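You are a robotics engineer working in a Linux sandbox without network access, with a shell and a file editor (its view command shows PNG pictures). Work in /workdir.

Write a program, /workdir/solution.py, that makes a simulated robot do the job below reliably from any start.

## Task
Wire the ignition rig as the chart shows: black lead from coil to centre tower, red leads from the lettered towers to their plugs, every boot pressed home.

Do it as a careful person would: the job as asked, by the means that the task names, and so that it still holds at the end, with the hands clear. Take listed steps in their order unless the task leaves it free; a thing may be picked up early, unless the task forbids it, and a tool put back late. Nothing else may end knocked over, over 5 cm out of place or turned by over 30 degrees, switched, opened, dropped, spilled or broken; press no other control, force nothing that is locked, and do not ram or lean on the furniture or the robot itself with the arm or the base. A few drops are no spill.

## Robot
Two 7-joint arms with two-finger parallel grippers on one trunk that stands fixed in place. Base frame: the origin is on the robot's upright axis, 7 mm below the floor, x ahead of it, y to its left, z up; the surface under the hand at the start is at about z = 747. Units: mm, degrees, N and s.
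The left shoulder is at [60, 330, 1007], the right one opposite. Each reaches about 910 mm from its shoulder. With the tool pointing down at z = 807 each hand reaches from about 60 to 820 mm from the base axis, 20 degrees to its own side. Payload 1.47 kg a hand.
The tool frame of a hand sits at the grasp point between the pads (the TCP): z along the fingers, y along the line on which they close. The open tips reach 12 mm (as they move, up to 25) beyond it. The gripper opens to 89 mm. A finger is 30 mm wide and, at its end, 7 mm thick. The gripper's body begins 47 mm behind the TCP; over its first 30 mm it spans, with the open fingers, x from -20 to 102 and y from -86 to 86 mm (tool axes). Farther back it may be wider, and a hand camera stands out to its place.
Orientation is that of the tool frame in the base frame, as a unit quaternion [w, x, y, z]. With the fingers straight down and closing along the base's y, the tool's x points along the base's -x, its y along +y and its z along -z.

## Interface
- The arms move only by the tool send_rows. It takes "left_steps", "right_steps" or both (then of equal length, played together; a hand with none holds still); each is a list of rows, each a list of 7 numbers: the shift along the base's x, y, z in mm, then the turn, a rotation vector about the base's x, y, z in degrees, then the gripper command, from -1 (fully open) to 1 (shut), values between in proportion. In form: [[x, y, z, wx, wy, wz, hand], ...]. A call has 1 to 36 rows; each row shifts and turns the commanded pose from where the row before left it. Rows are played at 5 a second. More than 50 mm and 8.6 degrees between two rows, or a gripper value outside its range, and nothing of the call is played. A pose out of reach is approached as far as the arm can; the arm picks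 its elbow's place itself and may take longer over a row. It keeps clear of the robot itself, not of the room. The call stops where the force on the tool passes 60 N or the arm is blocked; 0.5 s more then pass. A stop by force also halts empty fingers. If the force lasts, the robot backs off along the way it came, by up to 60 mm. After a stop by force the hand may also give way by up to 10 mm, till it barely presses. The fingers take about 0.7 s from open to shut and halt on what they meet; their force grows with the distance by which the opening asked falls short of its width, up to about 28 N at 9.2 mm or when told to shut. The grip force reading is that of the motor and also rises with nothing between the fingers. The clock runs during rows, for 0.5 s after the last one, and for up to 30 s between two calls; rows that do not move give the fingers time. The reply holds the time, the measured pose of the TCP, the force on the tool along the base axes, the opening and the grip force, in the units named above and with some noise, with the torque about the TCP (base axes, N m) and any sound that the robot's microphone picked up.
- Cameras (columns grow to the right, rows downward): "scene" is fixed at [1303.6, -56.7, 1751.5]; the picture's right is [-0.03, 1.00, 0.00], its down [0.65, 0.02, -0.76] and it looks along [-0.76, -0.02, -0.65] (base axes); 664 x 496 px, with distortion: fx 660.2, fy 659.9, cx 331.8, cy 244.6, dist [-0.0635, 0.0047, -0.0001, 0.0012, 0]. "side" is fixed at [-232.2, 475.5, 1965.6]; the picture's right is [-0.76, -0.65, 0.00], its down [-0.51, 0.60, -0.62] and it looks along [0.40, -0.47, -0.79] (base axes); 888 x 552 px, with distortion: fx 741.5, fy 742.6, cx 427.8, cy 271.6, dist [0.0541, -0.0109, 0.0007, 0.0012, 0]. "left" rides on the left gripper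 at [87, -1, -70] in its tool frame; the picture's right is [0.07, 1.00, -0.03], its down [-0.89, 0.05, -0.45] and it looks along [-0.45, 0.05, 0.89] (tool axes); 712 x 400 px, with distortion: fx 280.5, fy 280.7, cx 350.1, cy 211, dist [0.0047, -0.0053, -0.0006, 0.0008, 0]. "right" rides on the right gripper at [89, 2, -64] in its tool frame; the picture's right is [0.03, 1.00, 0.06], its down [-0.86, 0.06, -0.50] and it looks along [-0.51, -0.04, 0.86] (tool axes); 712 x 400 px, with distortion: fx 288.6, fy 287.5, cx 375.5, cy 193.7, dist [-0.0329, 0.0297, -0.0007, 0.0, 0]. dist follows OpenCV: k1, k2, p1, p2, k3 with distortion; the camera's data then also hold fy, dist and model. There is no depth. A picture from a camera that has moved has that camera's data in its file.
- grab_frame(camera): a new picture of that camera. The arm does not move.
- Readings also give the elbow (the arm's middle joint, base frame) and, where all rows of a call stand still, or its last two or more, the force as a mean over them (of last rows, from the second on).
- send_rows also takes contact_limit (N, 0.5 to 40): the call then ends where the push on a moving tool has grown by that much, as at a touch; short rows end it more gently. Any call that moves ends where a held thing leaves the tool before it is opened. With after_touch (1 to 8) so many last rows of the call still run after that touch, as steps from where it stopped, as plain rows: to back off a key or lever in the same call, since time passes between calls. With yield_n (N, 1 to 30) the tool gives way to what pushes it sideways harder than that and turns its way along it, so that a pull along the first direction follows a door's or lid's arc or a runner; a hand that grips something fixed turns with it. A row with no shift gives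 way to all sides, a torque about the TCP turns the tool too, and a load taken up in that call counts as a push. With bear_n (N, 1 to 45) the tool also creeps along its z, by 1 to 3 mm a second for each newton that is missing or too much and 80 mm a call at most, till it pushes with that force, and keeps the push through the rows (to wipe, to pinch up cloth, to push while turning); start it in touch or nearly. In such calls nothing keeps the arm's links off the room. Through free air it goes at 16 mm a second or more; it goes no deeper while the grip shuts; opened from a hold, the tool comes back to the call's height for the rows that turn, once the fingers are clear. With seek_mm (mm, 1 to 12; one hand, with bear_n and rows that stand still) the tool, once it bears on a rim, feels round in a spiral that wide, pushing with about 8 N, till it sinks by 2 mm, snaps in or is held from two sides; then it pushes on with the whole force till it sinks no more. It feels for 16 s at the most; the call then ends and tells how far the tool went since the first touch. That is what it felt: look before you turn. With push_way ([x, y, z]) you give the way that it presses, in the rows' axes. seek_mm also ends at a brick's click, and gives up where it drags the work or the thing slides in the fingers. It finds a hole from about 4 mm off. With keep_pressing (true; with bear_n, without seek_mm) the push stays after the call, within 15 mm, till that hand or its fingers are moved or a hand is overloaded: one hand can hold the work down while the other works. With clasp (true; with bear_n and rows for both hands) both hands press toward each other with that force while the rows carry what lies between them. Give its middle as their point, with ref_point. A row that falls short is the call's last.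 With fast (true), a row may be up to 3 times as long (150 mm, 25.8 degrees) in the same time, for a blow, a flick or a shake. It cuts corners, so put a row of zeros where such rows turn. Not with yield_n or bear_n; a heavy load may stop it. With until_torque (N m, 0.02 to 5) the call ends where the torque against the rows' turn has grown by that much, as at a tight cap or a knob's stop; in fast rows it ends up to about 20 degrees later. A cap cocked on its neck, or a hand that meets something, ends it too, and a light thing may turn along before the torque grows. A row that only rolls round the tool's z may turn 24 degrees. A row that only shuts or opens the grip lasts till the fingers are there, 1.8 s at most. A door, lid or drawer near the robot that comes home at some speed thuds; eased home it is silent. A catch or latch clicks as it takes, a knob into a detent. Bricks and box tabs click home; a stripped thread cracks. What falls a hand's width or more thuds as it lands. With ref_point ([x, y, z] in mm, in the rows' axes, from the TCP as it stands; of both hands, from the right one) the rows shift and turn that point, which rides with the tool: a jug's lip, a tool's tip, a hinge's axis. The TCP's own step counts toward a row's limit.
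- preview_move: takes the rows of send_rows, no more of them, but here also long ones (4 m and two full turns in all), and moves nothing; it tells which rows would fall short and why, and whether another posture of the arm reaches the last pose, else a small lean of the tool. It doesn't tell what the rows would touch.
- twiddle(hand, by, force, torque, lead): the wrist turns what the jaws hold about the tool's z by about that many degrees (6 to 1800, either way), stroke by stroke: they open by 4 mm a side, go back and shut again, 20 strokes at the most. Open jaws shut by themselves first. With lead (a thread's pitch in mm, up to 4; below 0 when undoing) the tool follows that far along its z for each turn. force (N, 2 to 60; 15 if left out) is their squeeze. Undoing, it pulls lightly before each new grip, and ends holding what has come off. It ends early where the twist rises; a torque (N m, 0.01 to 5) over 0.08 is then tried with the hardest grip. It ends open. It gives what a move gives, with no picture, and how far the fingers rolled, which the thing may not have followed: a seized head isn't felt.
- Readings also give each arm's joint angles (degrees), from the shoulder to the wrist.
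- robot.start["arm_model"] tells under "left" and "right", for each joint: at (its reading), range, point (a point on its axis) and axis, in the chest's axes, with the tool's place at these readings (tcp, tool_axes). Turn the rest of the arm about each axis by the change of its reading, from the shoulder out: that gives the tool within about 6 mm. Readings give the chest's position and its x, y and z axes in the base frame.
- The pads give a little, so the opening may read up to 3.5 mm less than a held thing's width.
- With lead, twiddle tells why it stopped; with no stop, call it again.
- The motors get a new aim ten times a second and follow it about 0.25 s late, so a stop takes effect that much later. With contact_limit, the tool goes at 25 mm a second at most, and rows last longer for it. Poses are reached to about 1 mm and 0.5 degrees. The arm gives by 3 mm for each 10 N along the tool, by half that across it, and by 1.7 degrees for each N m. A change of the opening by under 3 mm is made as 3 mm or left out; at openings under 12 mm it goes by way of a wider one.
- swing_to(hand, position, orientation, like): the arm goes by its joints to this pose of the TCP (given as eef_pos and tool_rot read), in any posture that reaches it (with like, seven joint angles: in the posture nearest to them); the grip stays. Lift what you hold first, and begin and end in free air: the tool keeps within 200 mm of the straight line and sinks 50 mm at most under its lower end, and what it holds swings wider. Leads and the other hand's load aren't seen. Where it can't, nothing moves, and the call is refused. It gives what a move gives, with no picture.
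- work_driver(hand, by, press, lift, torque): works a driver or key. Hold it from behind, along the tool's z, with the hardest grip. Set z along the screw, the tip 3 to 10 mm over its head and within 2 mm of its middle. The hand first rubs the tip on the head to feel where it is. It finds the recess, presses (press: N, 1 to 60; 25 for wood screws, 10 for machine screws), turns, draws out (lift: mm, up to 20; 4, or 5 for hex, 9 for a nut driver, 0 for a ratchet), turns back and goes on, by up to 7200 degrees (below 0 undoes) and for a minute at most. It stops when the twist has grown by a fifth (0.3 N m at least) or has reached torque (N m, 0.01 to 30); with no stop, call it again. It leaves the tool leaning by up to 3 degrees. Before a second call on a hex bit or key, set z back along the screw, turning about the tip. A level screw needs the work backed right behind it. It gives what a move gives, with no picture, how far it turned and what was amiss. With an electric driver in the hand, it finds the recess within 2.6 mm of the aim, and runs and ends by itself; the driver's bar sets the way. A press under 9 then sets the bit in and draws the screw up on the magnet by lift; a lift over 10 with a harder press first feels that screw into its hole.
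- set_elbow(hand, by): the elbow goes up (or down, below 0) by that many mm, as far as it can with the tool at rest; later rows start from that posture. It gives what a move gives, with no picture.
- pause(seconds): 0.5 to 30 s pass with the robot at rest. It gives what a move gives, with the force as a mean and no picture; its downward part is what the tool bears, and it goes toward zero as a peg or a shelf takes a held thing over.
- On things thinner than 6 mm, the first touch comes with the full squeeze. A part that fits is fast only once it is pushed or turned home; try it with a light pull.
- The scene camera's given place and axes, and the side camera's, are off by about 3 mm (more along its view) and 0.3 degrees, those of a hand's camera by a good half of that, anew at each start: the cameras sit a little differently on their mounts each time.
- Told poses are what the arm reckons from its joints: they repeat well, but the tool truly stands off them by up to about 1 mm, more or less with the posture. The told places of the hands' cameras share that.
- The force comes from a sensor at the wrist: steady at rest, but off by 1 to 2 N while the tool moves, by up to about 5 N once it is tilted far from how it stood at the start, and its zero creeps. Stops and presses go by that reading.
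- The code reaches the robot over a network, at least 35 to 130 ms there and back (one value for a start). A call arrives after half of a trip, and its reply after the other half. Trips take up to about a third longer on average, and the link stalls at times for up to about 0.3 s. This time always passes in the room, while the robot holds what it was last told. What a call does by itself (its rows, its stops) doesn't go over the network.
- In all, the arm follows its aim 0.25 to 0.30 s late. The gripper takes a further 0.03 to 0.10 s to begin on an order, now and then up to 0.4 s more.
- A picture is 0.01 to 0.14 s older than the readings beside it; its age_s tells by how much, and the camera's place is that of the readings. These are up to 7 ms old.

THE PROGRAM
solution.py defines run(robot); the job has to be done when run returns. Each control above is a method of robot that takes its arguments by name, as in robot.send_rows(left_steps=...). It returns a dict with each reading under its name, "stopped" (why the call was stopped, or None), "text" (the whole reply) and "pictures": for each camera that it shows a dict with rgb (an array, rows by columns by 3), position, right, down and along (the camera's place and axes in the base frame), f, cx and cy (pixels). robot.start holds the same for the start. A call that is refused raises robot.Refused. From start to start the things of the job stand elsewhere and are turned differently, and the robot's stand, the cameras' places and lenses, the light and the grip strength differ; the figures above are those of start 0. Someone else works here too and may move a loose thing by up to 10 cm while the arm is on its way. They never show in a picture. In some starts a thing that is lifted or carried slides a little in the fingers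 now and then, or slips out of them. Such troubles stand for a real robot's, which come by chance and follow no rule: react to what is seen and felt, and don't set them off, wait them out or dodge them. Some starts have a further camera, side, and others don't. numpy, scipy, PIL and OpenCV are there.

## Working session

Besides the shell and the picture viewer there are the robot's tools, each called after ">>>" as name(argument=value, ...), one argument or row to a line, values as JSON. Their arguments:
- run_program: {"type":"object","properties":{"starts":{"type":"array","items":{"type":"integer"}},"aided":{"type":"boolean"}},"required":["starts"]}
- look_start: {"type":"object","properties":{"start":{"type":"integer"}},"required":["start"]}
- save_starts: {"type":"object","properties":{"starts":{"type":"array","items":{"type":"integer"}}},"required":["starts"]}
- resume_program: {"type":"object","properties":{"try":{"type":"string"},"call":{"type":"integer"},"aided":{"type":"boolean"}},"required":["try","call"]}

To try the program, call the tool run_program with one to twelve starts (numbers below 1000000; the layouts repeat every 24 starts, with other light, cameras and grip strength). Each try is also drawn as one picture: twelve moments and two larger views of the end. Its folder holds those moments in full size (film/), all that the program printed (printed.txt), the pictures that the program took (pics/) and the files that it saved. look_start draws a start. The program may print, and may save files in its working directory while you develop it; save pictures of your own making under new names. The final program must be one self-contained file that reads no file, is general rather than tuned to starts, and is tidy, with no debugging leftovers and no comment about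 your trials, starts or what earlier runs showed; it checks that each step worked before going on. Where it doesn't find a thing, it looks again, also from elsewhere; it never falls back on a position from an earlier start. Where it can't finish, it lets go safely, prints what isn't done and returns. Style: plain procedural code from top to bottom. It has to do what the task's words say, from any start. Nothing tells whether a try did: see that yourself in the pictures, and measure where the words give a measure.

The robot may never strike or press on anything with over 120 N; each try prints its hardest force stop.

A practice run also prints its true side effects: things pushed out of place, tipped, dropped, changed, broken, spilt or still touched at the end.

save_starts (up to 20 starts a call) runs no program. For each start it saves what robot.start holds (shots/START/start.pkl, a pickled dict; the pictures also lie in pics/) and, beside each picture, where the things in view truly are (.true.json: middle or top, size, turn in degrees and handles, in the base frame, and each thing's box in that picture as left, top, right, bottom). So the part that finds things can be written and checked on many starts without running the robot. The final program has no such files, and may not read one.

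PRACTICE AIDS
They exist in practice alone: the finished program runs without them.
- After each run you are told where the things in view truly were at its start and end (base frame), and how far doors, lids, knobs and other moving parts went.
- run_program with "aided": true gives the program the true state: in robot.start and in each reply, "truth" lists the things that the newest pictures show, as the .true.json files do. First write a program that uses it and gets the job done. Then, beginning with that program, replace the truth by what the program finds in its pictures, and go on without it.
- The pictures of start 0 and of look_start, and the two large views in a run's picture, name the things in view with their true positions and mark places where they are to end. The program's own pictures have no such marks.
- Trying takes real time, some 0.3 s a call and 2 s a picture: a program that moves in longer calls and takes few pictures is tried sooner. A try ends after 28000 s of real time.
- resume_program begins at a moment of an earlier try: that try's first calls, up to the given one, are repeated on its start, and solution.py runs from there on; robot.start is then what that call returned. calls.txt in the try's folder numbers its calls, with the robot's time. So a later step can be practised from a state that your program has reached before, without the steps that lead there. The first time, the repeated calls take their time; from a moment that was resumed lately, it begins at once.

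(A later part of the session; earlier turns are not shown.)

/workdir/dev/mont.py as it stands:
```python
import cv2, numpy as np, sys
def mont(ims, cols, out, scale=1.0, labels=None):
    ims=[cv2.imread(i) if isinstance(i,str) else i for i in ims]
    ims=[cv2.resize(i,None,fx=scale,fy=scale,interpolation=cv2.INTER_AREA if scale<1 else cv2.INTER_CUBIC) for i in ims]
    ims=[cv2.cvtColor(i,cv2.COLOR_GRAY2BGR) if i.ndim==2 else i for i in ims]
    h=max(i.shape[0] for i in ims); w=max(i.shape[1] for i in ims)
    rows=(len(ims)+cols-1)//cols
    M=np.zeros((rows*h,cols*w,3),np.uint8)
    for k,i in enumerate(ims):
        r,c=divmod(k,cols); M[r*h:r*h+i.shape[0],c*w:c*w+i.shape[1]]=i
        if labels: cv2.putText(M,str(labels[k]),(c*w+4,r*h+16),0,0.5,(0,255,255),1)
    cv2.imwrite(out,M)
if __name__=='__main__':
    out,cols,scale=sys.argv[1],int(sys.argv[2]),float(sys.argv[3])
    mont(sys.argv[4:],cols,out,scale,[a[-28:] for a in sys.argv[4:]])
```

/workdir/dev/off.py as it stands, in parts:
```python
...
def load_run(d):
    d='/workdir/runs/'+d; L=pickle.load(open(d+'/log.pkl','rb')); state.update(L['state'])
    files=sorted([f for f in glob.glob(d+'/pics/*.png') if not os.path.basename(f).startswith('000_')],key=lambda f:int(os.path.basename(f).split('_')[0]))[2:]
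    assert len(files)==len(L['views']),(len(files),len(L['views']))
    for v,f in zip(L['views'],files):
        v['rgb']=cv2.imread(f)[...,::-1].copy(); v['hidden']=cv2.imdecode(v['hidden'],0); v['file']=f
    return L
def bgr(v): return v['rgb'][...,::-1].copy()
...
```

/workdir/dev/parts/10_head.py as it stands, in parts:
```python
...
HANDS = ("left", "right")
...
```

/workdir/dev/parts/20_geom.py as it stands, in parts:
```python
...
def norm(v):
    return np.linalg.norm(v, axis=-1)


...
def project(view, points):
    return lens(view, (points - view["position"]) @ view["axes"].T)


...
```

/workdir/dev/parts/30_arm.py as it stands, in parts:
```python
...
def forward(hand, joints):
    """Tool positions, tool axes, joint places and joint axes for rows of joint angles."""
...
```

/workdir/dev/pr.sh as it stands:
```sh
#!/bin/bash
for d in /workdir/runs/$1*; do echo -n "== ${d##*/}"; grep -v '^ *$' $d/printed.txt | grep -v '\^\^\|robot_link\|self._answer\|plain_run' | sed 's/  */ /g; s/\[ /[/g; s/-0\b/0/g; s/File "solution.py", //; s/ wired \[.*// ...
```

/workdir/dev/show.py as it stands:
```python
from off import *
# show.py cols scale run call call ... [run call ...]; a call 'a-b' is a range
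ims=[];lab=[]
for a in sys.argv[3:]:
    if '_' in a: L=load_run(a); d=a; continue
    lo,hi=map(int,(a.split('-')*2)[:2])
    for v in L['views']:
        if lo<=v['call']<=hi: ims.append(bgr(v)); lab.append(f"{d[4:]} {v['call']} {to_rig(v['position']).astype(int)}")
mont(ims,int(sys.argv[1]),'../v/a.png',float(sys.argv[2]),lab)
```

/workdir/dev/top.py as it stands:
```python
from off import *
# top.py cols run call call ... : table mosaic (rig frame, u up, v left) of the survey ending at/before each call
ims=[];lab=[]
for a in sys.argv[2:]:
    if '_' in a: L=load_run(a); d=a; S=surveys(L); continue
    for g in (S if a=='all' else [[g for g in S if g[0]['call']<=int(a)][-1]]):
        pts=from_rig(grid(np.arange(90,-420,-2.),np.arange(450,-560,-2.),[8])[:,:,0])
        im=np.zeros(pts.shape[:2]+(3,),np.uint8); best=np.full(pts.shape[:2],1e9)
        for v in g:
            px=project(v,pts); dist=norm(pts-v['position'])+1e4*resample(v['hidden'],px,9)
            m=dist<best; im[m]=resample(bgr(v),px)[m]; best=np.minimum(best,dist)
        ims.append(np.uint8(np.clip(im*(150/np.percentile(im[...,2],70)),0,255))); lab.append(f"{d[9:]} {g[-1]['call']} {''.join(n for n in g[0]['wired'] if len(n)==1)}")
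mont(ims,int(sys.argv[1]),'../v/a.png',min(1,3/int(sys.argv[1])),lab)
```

>>> run_program(
  starts=[120,133,141,125,128,129],
  aided=true,
)

```text
start 120: the program ran to its end; ended at 925 s after 663 calls; force stops 0; side effects: none; picture: runs/013_start120/film.png
truly, at the start (base frame, mm): black ignition lead middle [418.0, 21.0, 752.0]; black lead boot middle [431.0, 171.0, 756.0], turned -2.0 degrees; black lead boot middle [391.0, -127.0, 756.0], turned -5.0 degrees; red ignition lead middle [267.0, -100.0, 751.0]; red lead boot middle [239.0, 151.0, 756.0], turned 12.0 degrees; red lead boot middle [219.0, -348.0, 756.0], turned -19.0 degrees; red ignition lead middle [335.0, -9.0, 752.0]; red lead boot middle [392.0, 230.0, 756.0], turned -8.0 degrees; red lead boot middle [333.0, -261.0, 757.0], turned -2.0 degrees; red ignition lead middle [333.0, -160.0, 755.0]; red lead boot middle [234.0, 74.0, 756.0], turned 31.0 degrees; red lead boot middle [369.0, -413.0, 757.0], turned -178.0 degrees; red ignition lead middle [463.0, 30.0, 751.0]; red lead boot middle [471.0, 286.0, 756.0], turned 8.0 degrees; red lead boot middle [424.0, -223.0, 756.0], turned -21.0 degrees; wiring chart middle [709.0, -256.0, 882.0], turned -92.0 degrees
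truly, at the end (base frame, mm): black ignition lead middle [545.0, 12.0, 969.0]; black lead boot middle [540.0, 75.0, 885.0], turned -48.0 degrees; black lead boot middle [534.0, -49.0, 894.0], turned -119.0 degrees; red ignition lead middle [428.0, -177.0, 850.0]; red lead boot middle [555.0, -76.0, 882.0], turned 83.0 degrees; red lead boot middle [480.0, -334.0, 796.0], turned 80.0 degrees; red ignition lead middle [356.0, -82.0, 790.0]; red lead boot middle [253.0, 133.0, 757.0], turned -143.0 degrees; red lead boot middle [486.0, -229.0, 799.0], turned 85.0 degrees; red ignition lead middle [301.0, -146.0, 790.0]; red lead boot middle [177.0, -87.0, 644.0], turned 98.0 degrees; red lead boot middle [483.0, -280.0, 796.0], turned -99.0 degrees; red ignition lead middle [389.0, -4.0, 762.0]; red lead boot middle [437.0, 233.0, 757.0], turned -14.0 degrees; red lead boot middle [489.0, -172.0, 797.0], turned 86.0 degrees

start 133: the program ran to its end; ended at 579 s after 415 calls; force stops 0; side effects: ig red1 lead a on the floor; ig red1 lead b on the floor; picture: runs/013_start133/film.png
truly, at the start (base frame, mm): black ignition lead middle [493.0, 128.0, 751.0]; black lead boot middle [501.0, 279.0, 755.0], turned -7.0 degrees; black lead boot middle [473.0, -21.0, 755.0], turned -14.0 degrees; red ignition lead middle [318.0, -100.0, 750.0]; red lead boot middle [328.0, 156.0, 755.0], turned 2.0 degrees; red lead boot middle [301.0, -356.0, 755.0], turned -4.0 degrees; red ignition lead middle [366.0, 57.0, 754.0]; red lead boot middle [412.0, 292.0, 756.0], turned -152.0 degrees; red lead boot middle [211.0, -135.0, 745.0], turned -58.0 degrees; red ignition lead middle [367.0, -52.0, 750.0]; red lead boot middle [401.0, 203.0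, 755.0], turned -9.0 degrees; red lead boot middle [335.0, -308.0, 755.0], turned -7.0 degrees; red ignition lead middle [475.0, -41.0, 753.0]; red lead boot middle [571.0, 191.0, 763.0], turned 146.0 degrees; red lead boot middle [464.0, -292.0, 755.0], turned 9.0 degrees
truly, at the end (base frame, mm): black ignition lead middle [597.0, 83.0, 967.0]; black lead boot middle [599.0, 145.0, 884.0], turned -45.0 degrees; black lead boot middle [585.0, 20.0, 892.0], turned -86.0 degrees; red ignition lead middle [354.0, -7.0, 763.0]; red lead boot middle [321.0, 225.0, 755.0], turned -12.0 degrees; red lead boot middle [525.0, -153.0, 796.0], turned 83.0 degrees; red ignition lead middle [198.0, 208.0, 12.0]; red lead boot middle [303.0, -22.0, 16.0], turned 36.0 degrees; red lead boot middle [72.0, 430.0, 15.0], turned -147.0 degrees; red ignition lead middle [382.0, 51.0, 762.0]; red lead boot middle [409.0, 276.0, 755.0], turned -31.0 degrees; red lead boot middle [530.0, -99.0, 796.0], turned 83.0 degrees; red ignition lead middle [430.0, -31.0, 763.0]; red lead boot middle [519.0, 188.0, 755.0], turned 142.0 degrees; red lead boot middle [518.0, -208.0, 796.0], turned 82.0 degrees

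start 141: the program ran to its end; ended at 722 s after 502 calls; force stops 0; side effects: none; picture: runs/013_start141/film.png
truly, at the start (base frame, mm): black ignition lead middle [483.0, 103.0, 743.0]; black lead boot middle [494.0, 243.0, 746.0], turned 3.0 degrees; black lead boot middle [476.0, -42.0, 746.0], turned 0.0 degrees; red ignition lead middle [248.0, -98.0, 742.0]; red lead boot middle [267.0, 156.0, 746.0], turned -5.0 degrees; red lead boot middle [224.0, -352.0, 746.0], turned -5.0 degrees; red ignition lead middle [381.0, 83.0, 742.0]; red lead boot middle [354.0, 334.0, 746.0], turned 15.0 degrees; red lead boot middle [368.0, -170.0, 746.0], turned -4.0 degrees; red ignition lead middle [470.0, 37.0, 755.0]; red lead boot middle [470.0, 286.0, 746.0], turned -11.0 degrees; red lead boot middle [534.0, -199.0, 805.0], turned 46.0 degrees; red ignition lead middle [398.0, -84.0, 742.0]; red lead boot middle [402.0, 170.0, 746.0], turned -1.0 degrees; red lead boot middle [389.0, -339.0, 746.0], turned 0.0 degrees
truly, at the end (base frame, mm): black ignition lead middle [260.0, 114.0, 749.0]; black lead boot middle [265.0, -28.0, 748.0], turned 180.0 degrees; black lead boot middle [272.0, 258.0, 747.0], turned 165.0 degrees; red ignition lead middle [248.0, -98.0, 742.0]; red lead boot middle [268.0, 155.0, 746.0], turned -5.0 degrees; red lead boot middle [224.0, -352.0, 746.0], turned -5.0 degrees; red ignition lead middle [381.0, 83.0, 742.0]; red lead boot middle [354.0, 334.0, 746.0], turned 14.0 degrees; red lead boot middle [368.0, -170.0, 746.0], turned -4.0 degrees; red ignition lead middle [468.0, 36.0, 748.0]; red lead boot middle [470.0, 286.0, 746.0], turned -11.0 degrees; red lead boot middle [526.0, -200.0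, 795.0], turned 54.0 degrees; red ignition lead middle [398.0, -84.0, 742.0]; red lead boot middle [402.0, 170.0, 746.0], turned -1.0 degrees; red lead boot middle [389.0, -339.0, 746.0], turned 0.0 degrees

start 125: the program ran to its end; ended at 854 s after 606 calls; force stops 0; side effects: none; picture: runs/013_start125/film.png
truly, at the start (base frame, mm): black ignition lead middle [509.0, 123.0, 741.0]; black lead boot middle [498.0, 273.0, 745.0], turned 13.0 degrees; black lead boot middle [523.0, -28.0, 745.0], turned 12.0 degrees; red ignition lead middle [336.0, -8.0, 740.0]; red lead boot middle [357.0, 248.0, 745.0], turned -7.0 degrees; red lead boot middle [336.0, -265.0, 745.0], turned 6.0 degrees; red ignition lead middle [402.0, -202.0, 740.0]; red lead boot middle [393.0, 53.0, 745.0], turned 10.0 degrees; red lead boot middle [361.0, -454.0, 745.0], turned -12.0 degrees; red ignition lead middle [447.0, -45.0, 740.0]; red lead boot middle [385.0, 202.0, 745.0], turned 8.0 degrees; red lead boot middle [454.0, -297.0, 745.0], turned -10.0 degrees; red ignition lead middle [490.0, -97.0, 740.0]; red lead boot middle [448.0, 156.0, 745.0], turned 9.0 degrees; red lead boot middle [524.0, -353.0, 745.0], turned 8.0 degrees
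truly, at the end (base frame, mm): black ignition lead middle [620.0, 69.0, 956.0]; black lead boot middle [607.0, 134.0, 874.0], turned -39.0 degrees; black lead boot middle [618.0, 9.0, 882.0], turned -149.0 degrees; red ignition lead middle [551.0, -147.0, 885.0]; red lead boot middle [644.0, -14.0, 870.0], turned 93.0 degrees; red lead boot middle [606.0, -282.0, 787.0], turned 83.0 degrees; red ignition lead middle [556.0, -98.0, 871.0]; red lead boot middle [641.0, 36.0, 869.0], turned -3.0 degrees; red lead boot middle [601.0, -228.0, 786.0], turned 96.0 degrees; red ignition lead middle [517.0, -109.0, 891.0]; red lead boot middle [596.0, -18.0, 869.0], turned -3.0 degrees; red lead boot middle [597.0, -173.0, 786.0], turned 95.0 degrees; red ignition lead middle [512.0, -60.0, 890.0]; red lead boot middle [591.0, 32.0, 870.0], turned -20.0 degrees; red lead boot middle [591.0, -119.0, 786.0], turned 96.0 degrees

start 128: the program ran to its end; ended at 849 s after 610 calls; force stops 0; side effects: none; picture: runs/013_start128/film.png
truly, at the start (base frame, mm): black ignition lead middle [569.0, 54.0, 747.0]; black lead boot middle [550.0, 203.0, 751.0], turned -3.0 degrees; black lead boot middle [593.0, -95.0, 751.0], turned 9.0 degrees; red ignition lead middle [416.0, -162.0, 747.0]; red lead boot middle [380.0, 92.0, 751.0], turned 8.0 degrees; red lead boot middle [447.0, -416.0, 751.0], turned 8.0 degrees; red ignition lead middle [544.0, 73.0, 747.0]; red lead boot middle [503.0, 326.0, 751.0], turned 9.0 degrees; red lead boot middle [581.0, -181.0, 751.0], turned 9.0 degrees; red ignition lead middle [461.0, -3.0, 747.0]; red lead boot middle [408.0, 246.0, 751.0], turned 15.0 degrees; red lead boot middle [471.0, -258.0,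 751.0], turned -5.0 degrees; red ignition lead middle [506.0, -9.0, 747.0]; red lead boot middle [488.0, 247.0, 751.0], turned 0.0 degrees; red lead boot middle [551.0, -261.0, 751.0], turned 16.0 degrees
truly, at the end (base frame, mm): black ignition lead middle [668.0, 100.0, 961.0]; black lead boot middle [654.0, 163.0, 879.0], turned -47.0 degrees; black lead boot middle [665.0, 37.0, 887.0], turned -56.0 degrees; red ignition lead middle [593.0, -119.0, 891.0]; red lead boot middle [689.0, 14.0, 875.0], turned 90.0 degrees; red lead boot middle [650.0, -253.0, 794.0], turned 82.0 degrees; red ignition lead middle [556.0, -30.0, 896.0]; red lead boot middle [637.0, 61.0, 875.0], turned -22.0 degrees; red lead boot middle [638.0, -89.0, 792.0], turned 95.0 degrees; red ignition lead middle [558.0, -77.0, 893.0]; red lead boot middle [641.0, 11.0, 875.0], turned 12.0 degrees; red lead boot middle [641.0, -144.0, 792.0], turned 93.0 degrees; red ignition lead middle [597.0, -68.0, 865.0]; red lead boot middle [685.0, 65.0, 875.0], turned -2.0 degrees; red lead boot middle [646.0, -198.0, 792.0], turned 95.0 degrees

start 129: the program ran to its end; ended at 821 s after 610 calls; force stops 0; side effects: none; picture: runs/013_start129/film.png
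truly, at the start (base frame, mm): black ignition lead middle [502.0, 66.0, 737.0]; black lead boot middle [483.0, 216.0, 740.0], turned 3.0 degrees; black lead boot middle [527.0, -83.0, 740.0], turned 10.0 degrees; red ignition lead middle [342.0, -2.0, 736.0]; red lead boot middle [364.0, 253.0, 740.0], turned -8.0 degrees; red lead boot middle [335.0, -257.0, 740.0], turned 2.0 degrees; red ignition lead middle [478.0, 71.0, 741.0]; red lead boot middle [531.0, 318.0, 740.0], turned -6.0 degrees; red lead boot middle [363.0, -153.0, 741.0], turned -45.0 degrees; red ignition lead middle [418.0, -53.0, 736.0]; red lead boot middle [395.0, 201.0, 740.0], turned 11.0 degrees; red lead boot middle [412.0, -308.0, 740.0], turned -2.0 degrees; red ignition lead middle [453.0, 53.0, 736.0]; red lead boot middle [448.0, 310.0, 740.0], turned 1.0 degrees; red lead boot middle [453.0, -203.0, 740.0], turned 1.0 degrees
truly, at the end (base frame, mm): black ignition lead middle [637.0, 114.0, 948.0]; black lead boot middle [631.0, 178.0, 867.0], turned -40.0 degrees; black lead boot middle [625.0, 53.0, 875.0], turned -88.0 degrees; red ignition lead middle [537.0, -96.0, 878.0]; red lead boot middle [647.0, 26.0, 864.0], turned 92.0 degrees; red lead boot middle [576.0, -234.0, 782.0], turned 83.0 degrees; red ignition lead middle [513.0, -1.0, 883.0]; red lead boot middle [601.0, 79.0, 863.0], turned -19.0 degrees; red lead boot middle [584.0, -70.0, 781.0], turned 90.0 degrees; red ignition lead middle [508.0, -49.0, 883.0]; red lead boot middle [599.0, 29.0, 863.0], turned 25.0 degrees; red lead boot middle [581.0, -125.0, 782.0], turned 86.0 degrees; red ignition lead middle [549.0, -44.0, 855.0]; red lead boot middle [650.0, 77.0, 863.0], turned -6.0 degrees; red lead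 boot middle [578.0, -179.0, 781.0], turned 89.0 degrees
```

```bash
cd /workdir/dev && ./pr.sh 013 x 420
```

```text
== 013_start120 rig [533 -48 745 -3] 0.59 77 chart [1 3 4 2] 89 REFUSED left [63 19 9 85 -25 60 48] [66 -5 23 117 -34 61 87] [165 -156 1037] : it found no way there; nothing moved rows: None 11 [72 -4 15 116 -35 60 86] bl 0.81 0.75 
97 centre r45 c1 [-201 -81 40] s0.88 m1 e1 sh0 w20(1,-1,-1) w18(2,0,-2) d6 11N@-4 ! w19(1,-1,-2) d5 14N@-4 ! 
303 4 r55 c29 [-303 -342 9] s0.84 m2 e1 sh0 w18(0,0,-1) w18(0,0,-2) d9 10N@0 ! REFUSED left [64 19 8 85 -25 60 49] [66 -5 23 117 -34 61 87] [165 -156 1037] : it found no way there; nothing moved rows: None 12 [73 -3 15 116 -35 60 86] 
354 C r45 c7 [-276 140 9] s0.71 m1 e1 sh6 sh0 sh1 w18(-5,-2,1) w18(-3,-5,7)F4 d0 d9 14N@2 ! REFUSED left [65 19 7 85 -24 60 48] [66 -5 23 117 -34 61 87] [165 -156 1037] : it found no way there; nothing moved rows: None 10 [74 -4 13 116 -35 60 86] 3>none 
423 B r55 c19 ASIDE119 [-336 -53 8] sh0 w6(-53,-39,61)F13Looking again: the lead has to be laid aside first.
 !! 433 swing_to right stopped (right hand): the held thing left the tool; the commanded pose thudLaying the lead down: the right arm was stopped: stopped (right hand): the held thing left the tool; the commanded pose is now the measured one.
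 3>none 
457 B r55 c20 ASIDE189 [-308 -74 21] sh0 w6(153,93,-36)F5Looking again: the lead has to be laid aside first.
 3>none 
492 B l55 c19 ASIDE99 [-173 116 8] sh0 w6(89,-14,-7)Looking again: the lead has to be laid aside first.
 REFUSED left [64 19 8 85 -24 60 48] [66 -5 23 117 -34 61 87] [165 -156 1037] : it found no way there; nothing moved rows: None 10 [74 -4 14 116 -35 60 86] 3>none 
526 B l55 c19 ASIDE99 [-218 103 8] sh0 w6(94,27,-29)Looking again: the lead has to be laid aside first.
 3>none 
563 B r55 c19 ASIDE99 [-196 117 9] sh0 w6(90,30,-26)Looking again: the lead has to be laid aside first.
 3>none 
599 B l55 c19 ASIDE99 [-250 97 8] sh1 w6(93,22,-26)Looking again: the lead has to be laid aside first.
 REFUSED left [65 19 7 86 -24 59 48] [66 -5 23 117 -34 61 87] [165 -156 1037] : it found no way there; nothing moved rows: None 10 [74 -3 14 116 -35 61 86] 2>none 3>10WRONG 
636 B r45 c15 ASIDE0 [-297 184 12] s0.88 m2 e2 sh1 w19(-1,0,-2)Looking again: the lead has to be laid aside first.
Giving up: no attempt worked.
Not done: B, D, A.
END clock 925.3 cpu 98
== 013_start125 rig [618 9 734 4] 0.57 97 chart [1 3 4 2] 84 bl 0.86 0.73 
96 centre r45 c1 [-289 -59 36] s0.91 m2 e1 sh0 w18(-1,1,-2) w18(-1,0,-2) d4 d-2 d5 19N@-2 ! w18(0,2,-2) d2 d-4 d5 20N@-2 ! 
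429 B l45 c10 [-238 161 11] s0.71 m1 e3 sh5 sh2 sh5 sh0 sh1 w18(-3,1,-4) w18(-2,-1,0) d6 19N@1 ! 
494 D l45 c6 [-172 245 8] s0.73 m1 e3 sh5 sh1 sh-1 w18(-2,-1,0) REFUSED left [33 -5 -5 137 3 33 130] [48 8 0 138 61 -18 136] [505 25 911] : it found no way there; nothing moved rows: None 1 [-58 -38 99 132 104 15 114] w18(-1,-2,3) d9 18N@1 ! 
552 A l45 c2 [-133 299 10] s0.84 m1 e2 sh0 w18(-1,0,-2)F4 w18(-1,-1,0) d8 19N@-1 !Every boot is home.
END clock 853.7 cpu 71
== 013_start128 rig [663 37 741 4] 0.63 103 chart [1 3 4 2] 86 bl 0.81 
324 C r45 c4 [-276 114 9] s0.84 m1 e2 sh0 !! 337 send_rows right stopped in row 4 (right hand): the held thing left the tool; the comma w0(0,34,-1)Looking again: the lead has slipped in the right hand.
413 B l45 c10 [-168 210 9] s0.59 m2 e1 sh3 sh-1 sh0 w17(-1,0,-2) w17(0,-1,0) d7 10N@1 ! 
475 D r45 c3 [-242 226 9] s0.85 m1 e2 sh0 w12(1,35,-1)Looking again: the lead has slipped in the right hand.
 !! 491 swing_to right stopped (right hand): the held thing left the tool; the commanded pose Laying the lead down: the right arm was stopped: stopped (right hand): the held thing left the tool; the commanded pose is now the measured one.
565 A l45 c2 [-100 299 8] s0.86 m3 e2 sh0 w18(1,-1,-1) w18(1,-3,4) d9 8N@-1 !Every boot is home.
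END clock 849.1 cpu 83
== 013_start129 rig [624 53 730 -2] 0.55 107 chart [1 3 4 2] 86 bl 0.84 0.82 0.35 
214 2 r85 c15 [-157 -288 7] s0.85 m2 e1 sh0 !! 226 send_rows right stopped in row 4 (right hand): the held thing left the tool; the comma w0(0,34,0)Looking again: the lead has slipped in the right hand.
392 C l45 c4 [-296 110 10] s0.87 m1 e2 sh1 w18(-1,-1,0) w18(-1,-1,0) d8 18N@1 ! seated 4 0.57 
446 B l45 c10 [-190 193 9] s0.87 m1 e1 sh0 w18(-1,1,-4) w17(-1,-2,2) d9 15N@1 ! seated 4 0.61 
557 A l45 c2 [-114 287 9] s0.87 m1 e1 sh0 w18(-1,-1,-1) w18(-1,-2,2) d10 17N@2 !Every boot is home.
END clock 821.1 cpu 78
== 013_start133 rig [583 20 744 -7] 0.68 89 chart [1 3 4 2] 81 bl 0.81 0.75 0.55 
94 centre r45 c1 [-177 -87 42] s0.90 m1 e2 sh0 w19(0,1,-2) w18(0,-1,1) d8 15N@-1 ! w19(1,0,0) d4 d-3 d-4 d5 15N@-3 ! 
172 1 r85 c17 [-367 -219 2] s0.87 m8 e1 sh0Looking again: the fingers caught no single lead.
250 2 r70 c22 [-230 -435 9] s0.88 m1 e1 sh0 w18(-1,0,-1) !! 266 swing_to right thud, thud, thud w18(-1,-1,0) d9 16N@0 thud, thud, thud! 
295 3 r85 c19 [-79 -335 22] s0.87 m19 e2 sh1 w19(-1,0,-1) w19(-1,1,-2) d10 13N@0 !Looking again: no lead for it is in sight and in reach.
Looking again: no lead for it is in sight and in reach.
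Looking again: no lead for it is in sight and in reach.
Looking again: no lead for it is in sight and in reach.
Looking again: no lead for it is in sight and in reach.
Looking again: no lead for it is in sight and in reach.
Looking again: no lead for it is in sight and in reach.
Giving up: no attempt worked.
Not done: 4, C, B, D, A.
END clock 579.2 cpu 83
== 013_start141 rig [555 15 737 -4] 0.52 87 chart [1 3 4 2] 86 bl 0.71 0.47 0.42 
71 coil l55 c3 [-82 243 6] s0.77 m3 e1 sh1 w16(0,-1,1) bl 0.43 0.39 0.38 bl 0.61 0.38 0.37 bl 0.44 0.41 0.33Looking again: no lead for it is in sight and in reach.
 bl 0.74 0.67 0.25 
133 coil l45 c1 [-157 315 7] s0.71 m3 e2 sh0 w17(0,-1,-1) bl 0.40 0.37 0.31 bl 0.50 0.43 0.36 bl 0.37 0.33 0.33Looking again: no lead for it is in sight and in reach.
 bl 0.75 0.68 0.46 
196 coil l45 c10 [-159 316 6] s0.71 m4 e2 sh0 w17(1,1,0) bl 0.36 0.35 0.35 bl 0.57 0.41 0.34 bl 0.37 0.34 0.32Looking again: no lead for it is in sight and in reach.
 bl 0.75 0.66 0.45 
259 coil l45 c17 [-236 -2 10] s0.82 m1 e2 sh0 w16(1,-1,0) bl 0.58 0.41 0.36 bl 0.36 0.35 0.34 bl 0.37 0.33 0.33Looking again: no lead for it is in sight and in reach.
 bl 0.77 0.67 0.42 
327 coil l45 c4 [-317 245 5] s0.87 m4 e1 sh0 w15(1,0,0) bl 0.60 0.39 0.33 bl 0.43 0.39 0.35 bl 0.37 0.32 0.32Looking again: no lead for it is in sight and in reach.
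 bl 0.77 0.63 0.49 
391 coil l45 c10 [-307 242 4] s0.79 m6 e3 sh1 w16(0,2,-3) bl 0.51 0.44 0.38 bl 0.41 0.39 0.39 bl 0.40 0.37 0.33Looking again: no lead for it is in sight and in reach.
 bl 0.75 0.63 0.47 
454 coil l45 c10 [-301 241 6] s0.85 m3 e2 sh0 w16(0,-1,-1) bl 0.52 0.43 0.39 bl 0.40 0.37 0.37 bl 0.36 0.35 0.32Looking again: no lead for it is in sight and in reach.
Giving up: no attempt worked.
Not done: coil, centre, 1, 2, 3, 4, C, B, D, A.
END clock 721.8 cpu 48
```

```bash
cd /workdir/dev && python3 top.py 4 013_start120 258 303 354 423 457 492 636 013_start133 74 172 205 250 013_start141 71; cp ../v/a.png ../v/b.png; python3 show.py 4 0.53 013_start141 88-112 013_start133 173-186 013_start120 413-417 428-432; grep -E '^(17[3-9]|18[0-6]) ' ../runs/013_start133/moves.txt | cut -c1-170; grep -E '^(42[6-9]|43[0-5]) ' ../runs/013_start120/moves.txt | cut -c1-170
```

```text
173 t=243.1 swing_to right [ 47.   -9.5   7.5 112.8 -10.9  80.4  15.7] {} -> [335.8, -16.5, 1054.4] F[-0.3, 0.7, -0.3] w88.7 q[ 46  -9   8 112 -10  80  15]  
174 t=245.1 swing_to right [ 39.1  -6.8  13.6 108.1  -3.1  93.8 -42.9] {} -> [298.5, -37.1, 1053.9] F[0.0, 0.3, -0.2] w88.7 q[ 40  -6  12 108  -3  93 -42]  
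175 t=247.1 swing_to right [  30.7   -3.2   19.4  105.     4.5  106.1 -101.8] {} -> [261.7, -56.3, 1054.1] F[0.3, 0.6, -0.7] w88.7 q[  41   -3    9  105    4  106 -101]  
176 t=249.1 swing_to right [  22.4    1.1   25.3  104.3   11.4  116.7 -160.8] {} -> [225.2, -73.7, 1054.5] F[0.3, 0.5, -0.8] w88.7 q[  39    1    7  104   11  116 -161]  
177 t=250.7 swing_to right [  23.3   23.2   26.   119.7    4.5   87.  -161.1] {} -> [225.0, -75.2, 829.3] F[0.5, 0.6, -0.9] w88.7 q[  22   23   27  119    4   86 -160]  
178 t=251.5 send_rows right [0. 0. 0. 0. 0. 0.] {} -> [225.1, -75.1, 829.5] F[0.3, 0.7, -1.0] w88.7 q[  22   23   27  120    4   86 -160]  
180 t=253.4 send_rows right [ 53.1 -72.7   0.    0.    0.    0. ] {} -> [278.5, -148.1, 829.4] F[0.2, 0.8, -1.0] w88.7 q[  15   20   22  121   -2   88 -169]  
182 t=255.2 send_rows right [0. 0. 0. 0. 0. 0.] {} -> [278.6, -147.9, 829.2] F[0.3, 0.9, -0.8] w26.7 q[  15   21   22  121   -2   88 -169]  
183 t=257.2 swing_to right [  60.6  -37.6  -10.5  173.   -13.3   34.9 -153.3] {} -> [198.6, -144.4, 806.8] F[-0.5, -0.1, 0.0] w26.7 q[  66  -36  -18  178  -21   34 -147] 
184 t=259.4 send_rows right [  4.5   3.1 -34.2   0.1   0.1   0. ] {'contact_limit': 12} -> [202.2, -141.5, 772.8] F[-0.4, 0.0, -0.1] w26.7 q[  65  -22  -19  178  -24   20
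185 t=260.7 send_rows right [0. 0. 0. 0. 0. 0.] {} -> [202.1, -141.5, 772.9] F[-0.9, 0.3, 0.7] w0.0 q[  65  -22  -19  178  -24   20 -146]  
426 t=592.8 swing_to right [ 36.6 -44.    7.3 137.6  -5.6  91.6 -45.9] {} -> [248.2, -188.2, 1059.2] F[0.2, -0.6, -0.2] w25.7 q[ 36 -44   7 137  -5  91 -46]  
427 t=594.2 swing_to right [ 66.7 -28.7   9.2 129.2 -11.4  87.  -70.2] {} -> [180.5, -50.7, 1054.6] F[-0.1, 0.3, -0.1] w25.7 q[ 65 -28  10 129 -11  87 -70]  
428 t=595.8 swing_to right [ 64.9  -1.3   9.2 146.6 -14.4  54.3 -63.6] {} -> [179.6, -55.1, 808.0] F[-0.1, -0.6, -0.3] w25.7 q[ 62  -1  12 146 -14  54 -63]  
429 t=598.0 send_rows right [ 19.7 -20.  -20.6  -0.1   0.2  -0.3] {'contact_limit': 12} -> [199.5, -75.5, 787.2] F[0.0, -0.5, -0.5] w25.7 q[ 59   0   9 149 -17  49 -64]  
430 t=599.3 send_rows right [0. 0. 0. 0. 0. 0.] {} -> [199.5, -75.4, 787.2] F[0.2, -0.6, -0.2] w5.6 q[ 59   0   9 149 -17  49 -64]  
431 t=600.7 send_rows right [-19.9  19.9  20.9   0.    0.    0. ] {} -> [177.3, -57.9, 803.6] F[-2.1, -2.3, -12.6] w5.6 q[ 61   0  12 147 -13  53 -63]  
433 t=602.0 swing_to right [ 62.7  -9.2  12.4 145.6 -11.9  61.8 -65.3] {} -> [177.7, -53.7, 851.5] F[-0.1, -0.6, 0.0] w0.0 q[ 62  -8  13 145 -12  60 -65] stopped (right h
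434 t=603.3 send_rows right [0. 0. 0. 0. 0. 0.] {} -> [178.5, -54.3, 851.5] F[0.0, -0.4, -0.1] w40.0 q[ 62  -8  13 145 -12  60 -65]  
435 t=605.1 send_rows right [-3.9 10.2 67.9  0.   0.   0. ] {} -> [173.6, -43.6, 920.0] F[0.1, -0.6, -0.3] w40.0 q[ 62 -14  13 138  -9  73 -68]  
```

View /workdir/v/b.png

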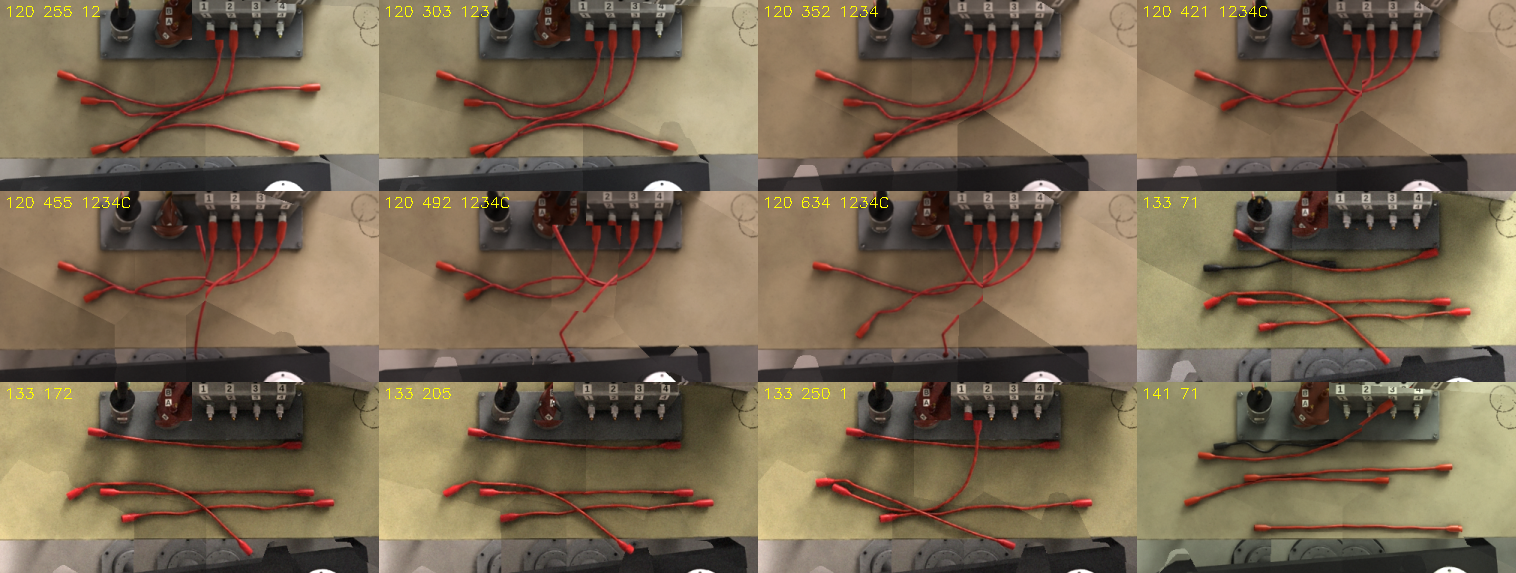

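View /workdir/v/a.png

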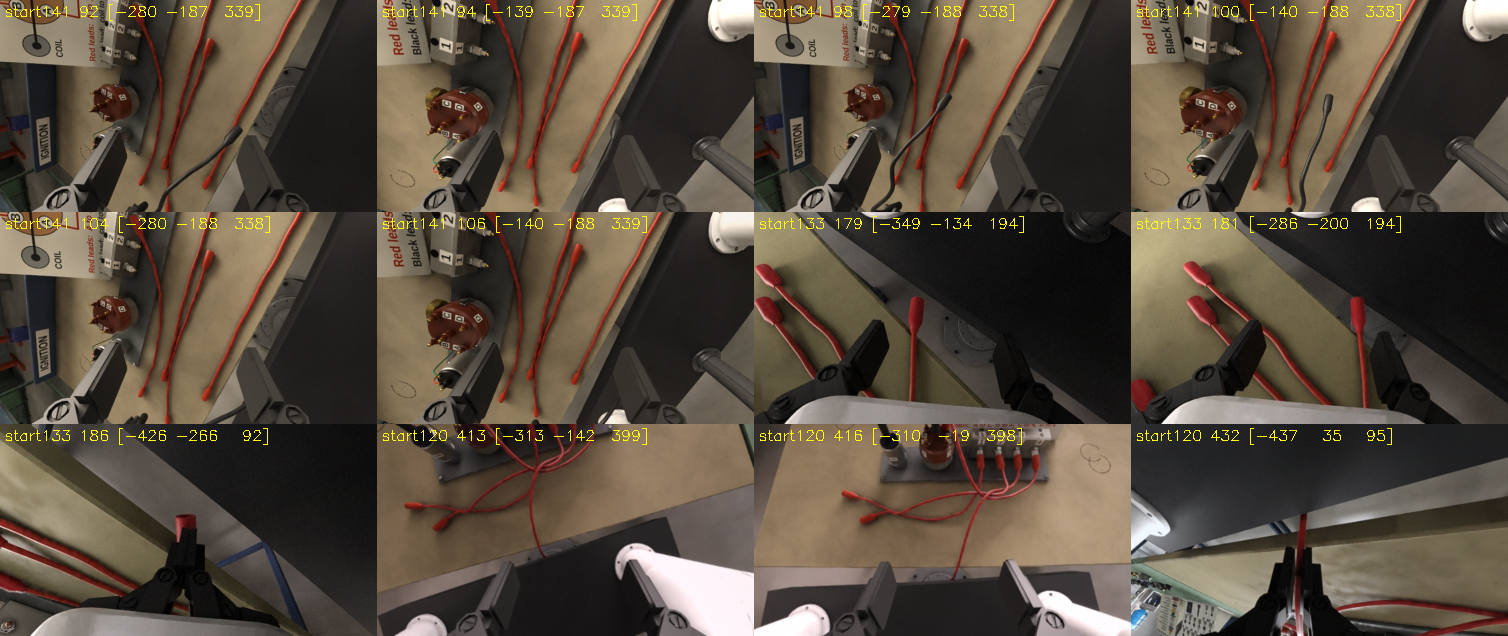

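```bash
cd /workdir/dev && python3 - <<'E'
from off import *
import re
L=load_run('013_start141')
v1,v2=[[v for v in L['views'] if v['call']==c][0] for c in (92,94)]
ims=[bgr(v)[200:400,480:712] for v in (v1,v2)]
r=least_squares(lambda p:np.r_[project(v1,p)-np.array([352,163])/.53,project(v2,p)-np.array([668-377,152])/.53],[100,0,740]); print(r.x,r.fun)
Q=[]
for f in glob.glob('../runs/01[123]*/moves.txt'):
    for l in open(f):
        if 'swing_to' in l:
            like=np.array(re.search(r'\[(.*?)\]',l).group(1).split(),float); q=np.array(re.search(r'q\[(.*?)\]',l).group(1).split(),float)
            Q.append((l.split()[3],like,q,re.search(r'-> (\[.*?\])',l).group(1)))
print(len(Q))
for h,a,b,p in [x for x in Q if x[1][5]<5][::3][:14]: print(h,a.astype(int),b.astype(int),p)
E
```

```text
[ 37.3 -20.8 751. ] [ -9.7  20.4  10.5 -31.9]
4526
left [ 41  26  -1 114  25 -14 -15] [ 40  26   0 113  26 -14 -17] [623.3, -72.7, 940.8]
left [ 17  11  15 135  28 -13 153] [ 16  11  16 135  28 -13 153] [579.2, 63.5, 914.5]
right [ 25   8   1 165  25 -63   7] [ 24   8   1 165  25 -63   7] [506.1, -231.2, 940.8]
right [  6 -26   1 169  17 -17   4] [  6 -26   2 169  17 -17   4] [485.3, -316.5, 981.6]
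right [ 10 -12   2 155  13 -12  -4] [  9 -12   3 154  15 -12  -5] [547.9, -250.5, 976.7]
left [ 34   0  -5 153  26 -18 162] [ 44   0 -16 153  21 -19 165] [522.2, 148.1, 908.0]
right [ 21  25   0 143  16 -61  -1] [ 20  25   0 143  16 -61  -1] [608.5, -193.1, 919.1]
left [ 19 -14  15 144  41  -5 147] [ 18 -14  16 144  43  -4 146] [526.5, 89.5, 1044.7]
left [ 56  23   0 134  51 -48 -22] [ 56  23   0 134  50 -48 -21] [514.9, -16.9, 926.4]
left [142  19 -99 134  68 -10 133] [142  20 -99 133  71  -9 130] [528.5, 30.2, 1056.8]
right [ 46  -1   0 137  98   4  77] [ 46  -1   0 137  97   4  78] [449.1, -0.5, 924.1]
right [  6 -25   2 171  20 -24   1] [  7 -25   1 171  19 -24   1] [482.2, -325.9, 984.3]
right [ 22  26   0 136  30 -53   4] [ 22  26   0 136  29 -53   4] [641.9, -223.3, 917.8]
left [ 43  28  -1 111  26 -14 -11] [ 44  28  -3 111  21 -13  -7] [619.5, -97.0, 940.9]
```

```bash
cd /workdir/dev && python3 - <<'E'
from off import *
import re
L=load_run('013_start141')
def gap(h,q):
    p,_,pl,_=forward(h,np.array(q,float)); pts=np.r_[np.linspace(pl[:,3],pl[:,4],8),np.linspace(pl[:,4],p,8)]
    return norm(pts[...,:2]-(40,0)).min(0)
print(forward('left',np.array([[66,-5,23,117,-34,61,87.]]))[2][0])
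for h in HANDS:
    Q=[np.array(re.search(r'q\[(.*?)\]',l).group(1).split(),float) for f in glob.glob('../runs/01[123]*/moves.txt') for l in open(f) if 'swing_to '+h in l]
    print(h,np.sort(gap(h,Q))[[0,1,2,3,5,8,12,20,40,80,160]])
print(gap('left',[[66,-5,23,117,-34,61,87],[89,-5,0,115,-30,64,79],[72,-4,15,116,-35,60,86],[48,8,0,138,61,-18,136],[55,1,0,145,54,-17,141]]),gap('right',[[11,-40,48,171,42,47,158]]))
E
```

```text
[[  60.1  330.  1007. ]
 [  60.1  330.  1007. ]
 [  49.7  353.4 1298.9]
 [  50.5  301.  1303.1]
 [  59.   -45.1 1244.3]
 [  59.   -45.1 1244.3]
 [  90.3 -134.3 1165.2]]
left [16.3 16.8 18.9 20.3 23.1 24.6 27.7 31.2 37.4 50.4 93.3]
right [ 26.   26.2  30.2  31.6  34.1  44.4  46.   49.8  62.5  87.8 119.2]
[ 18.3  26.2  33.1 235.8 206.5] [205.]
```

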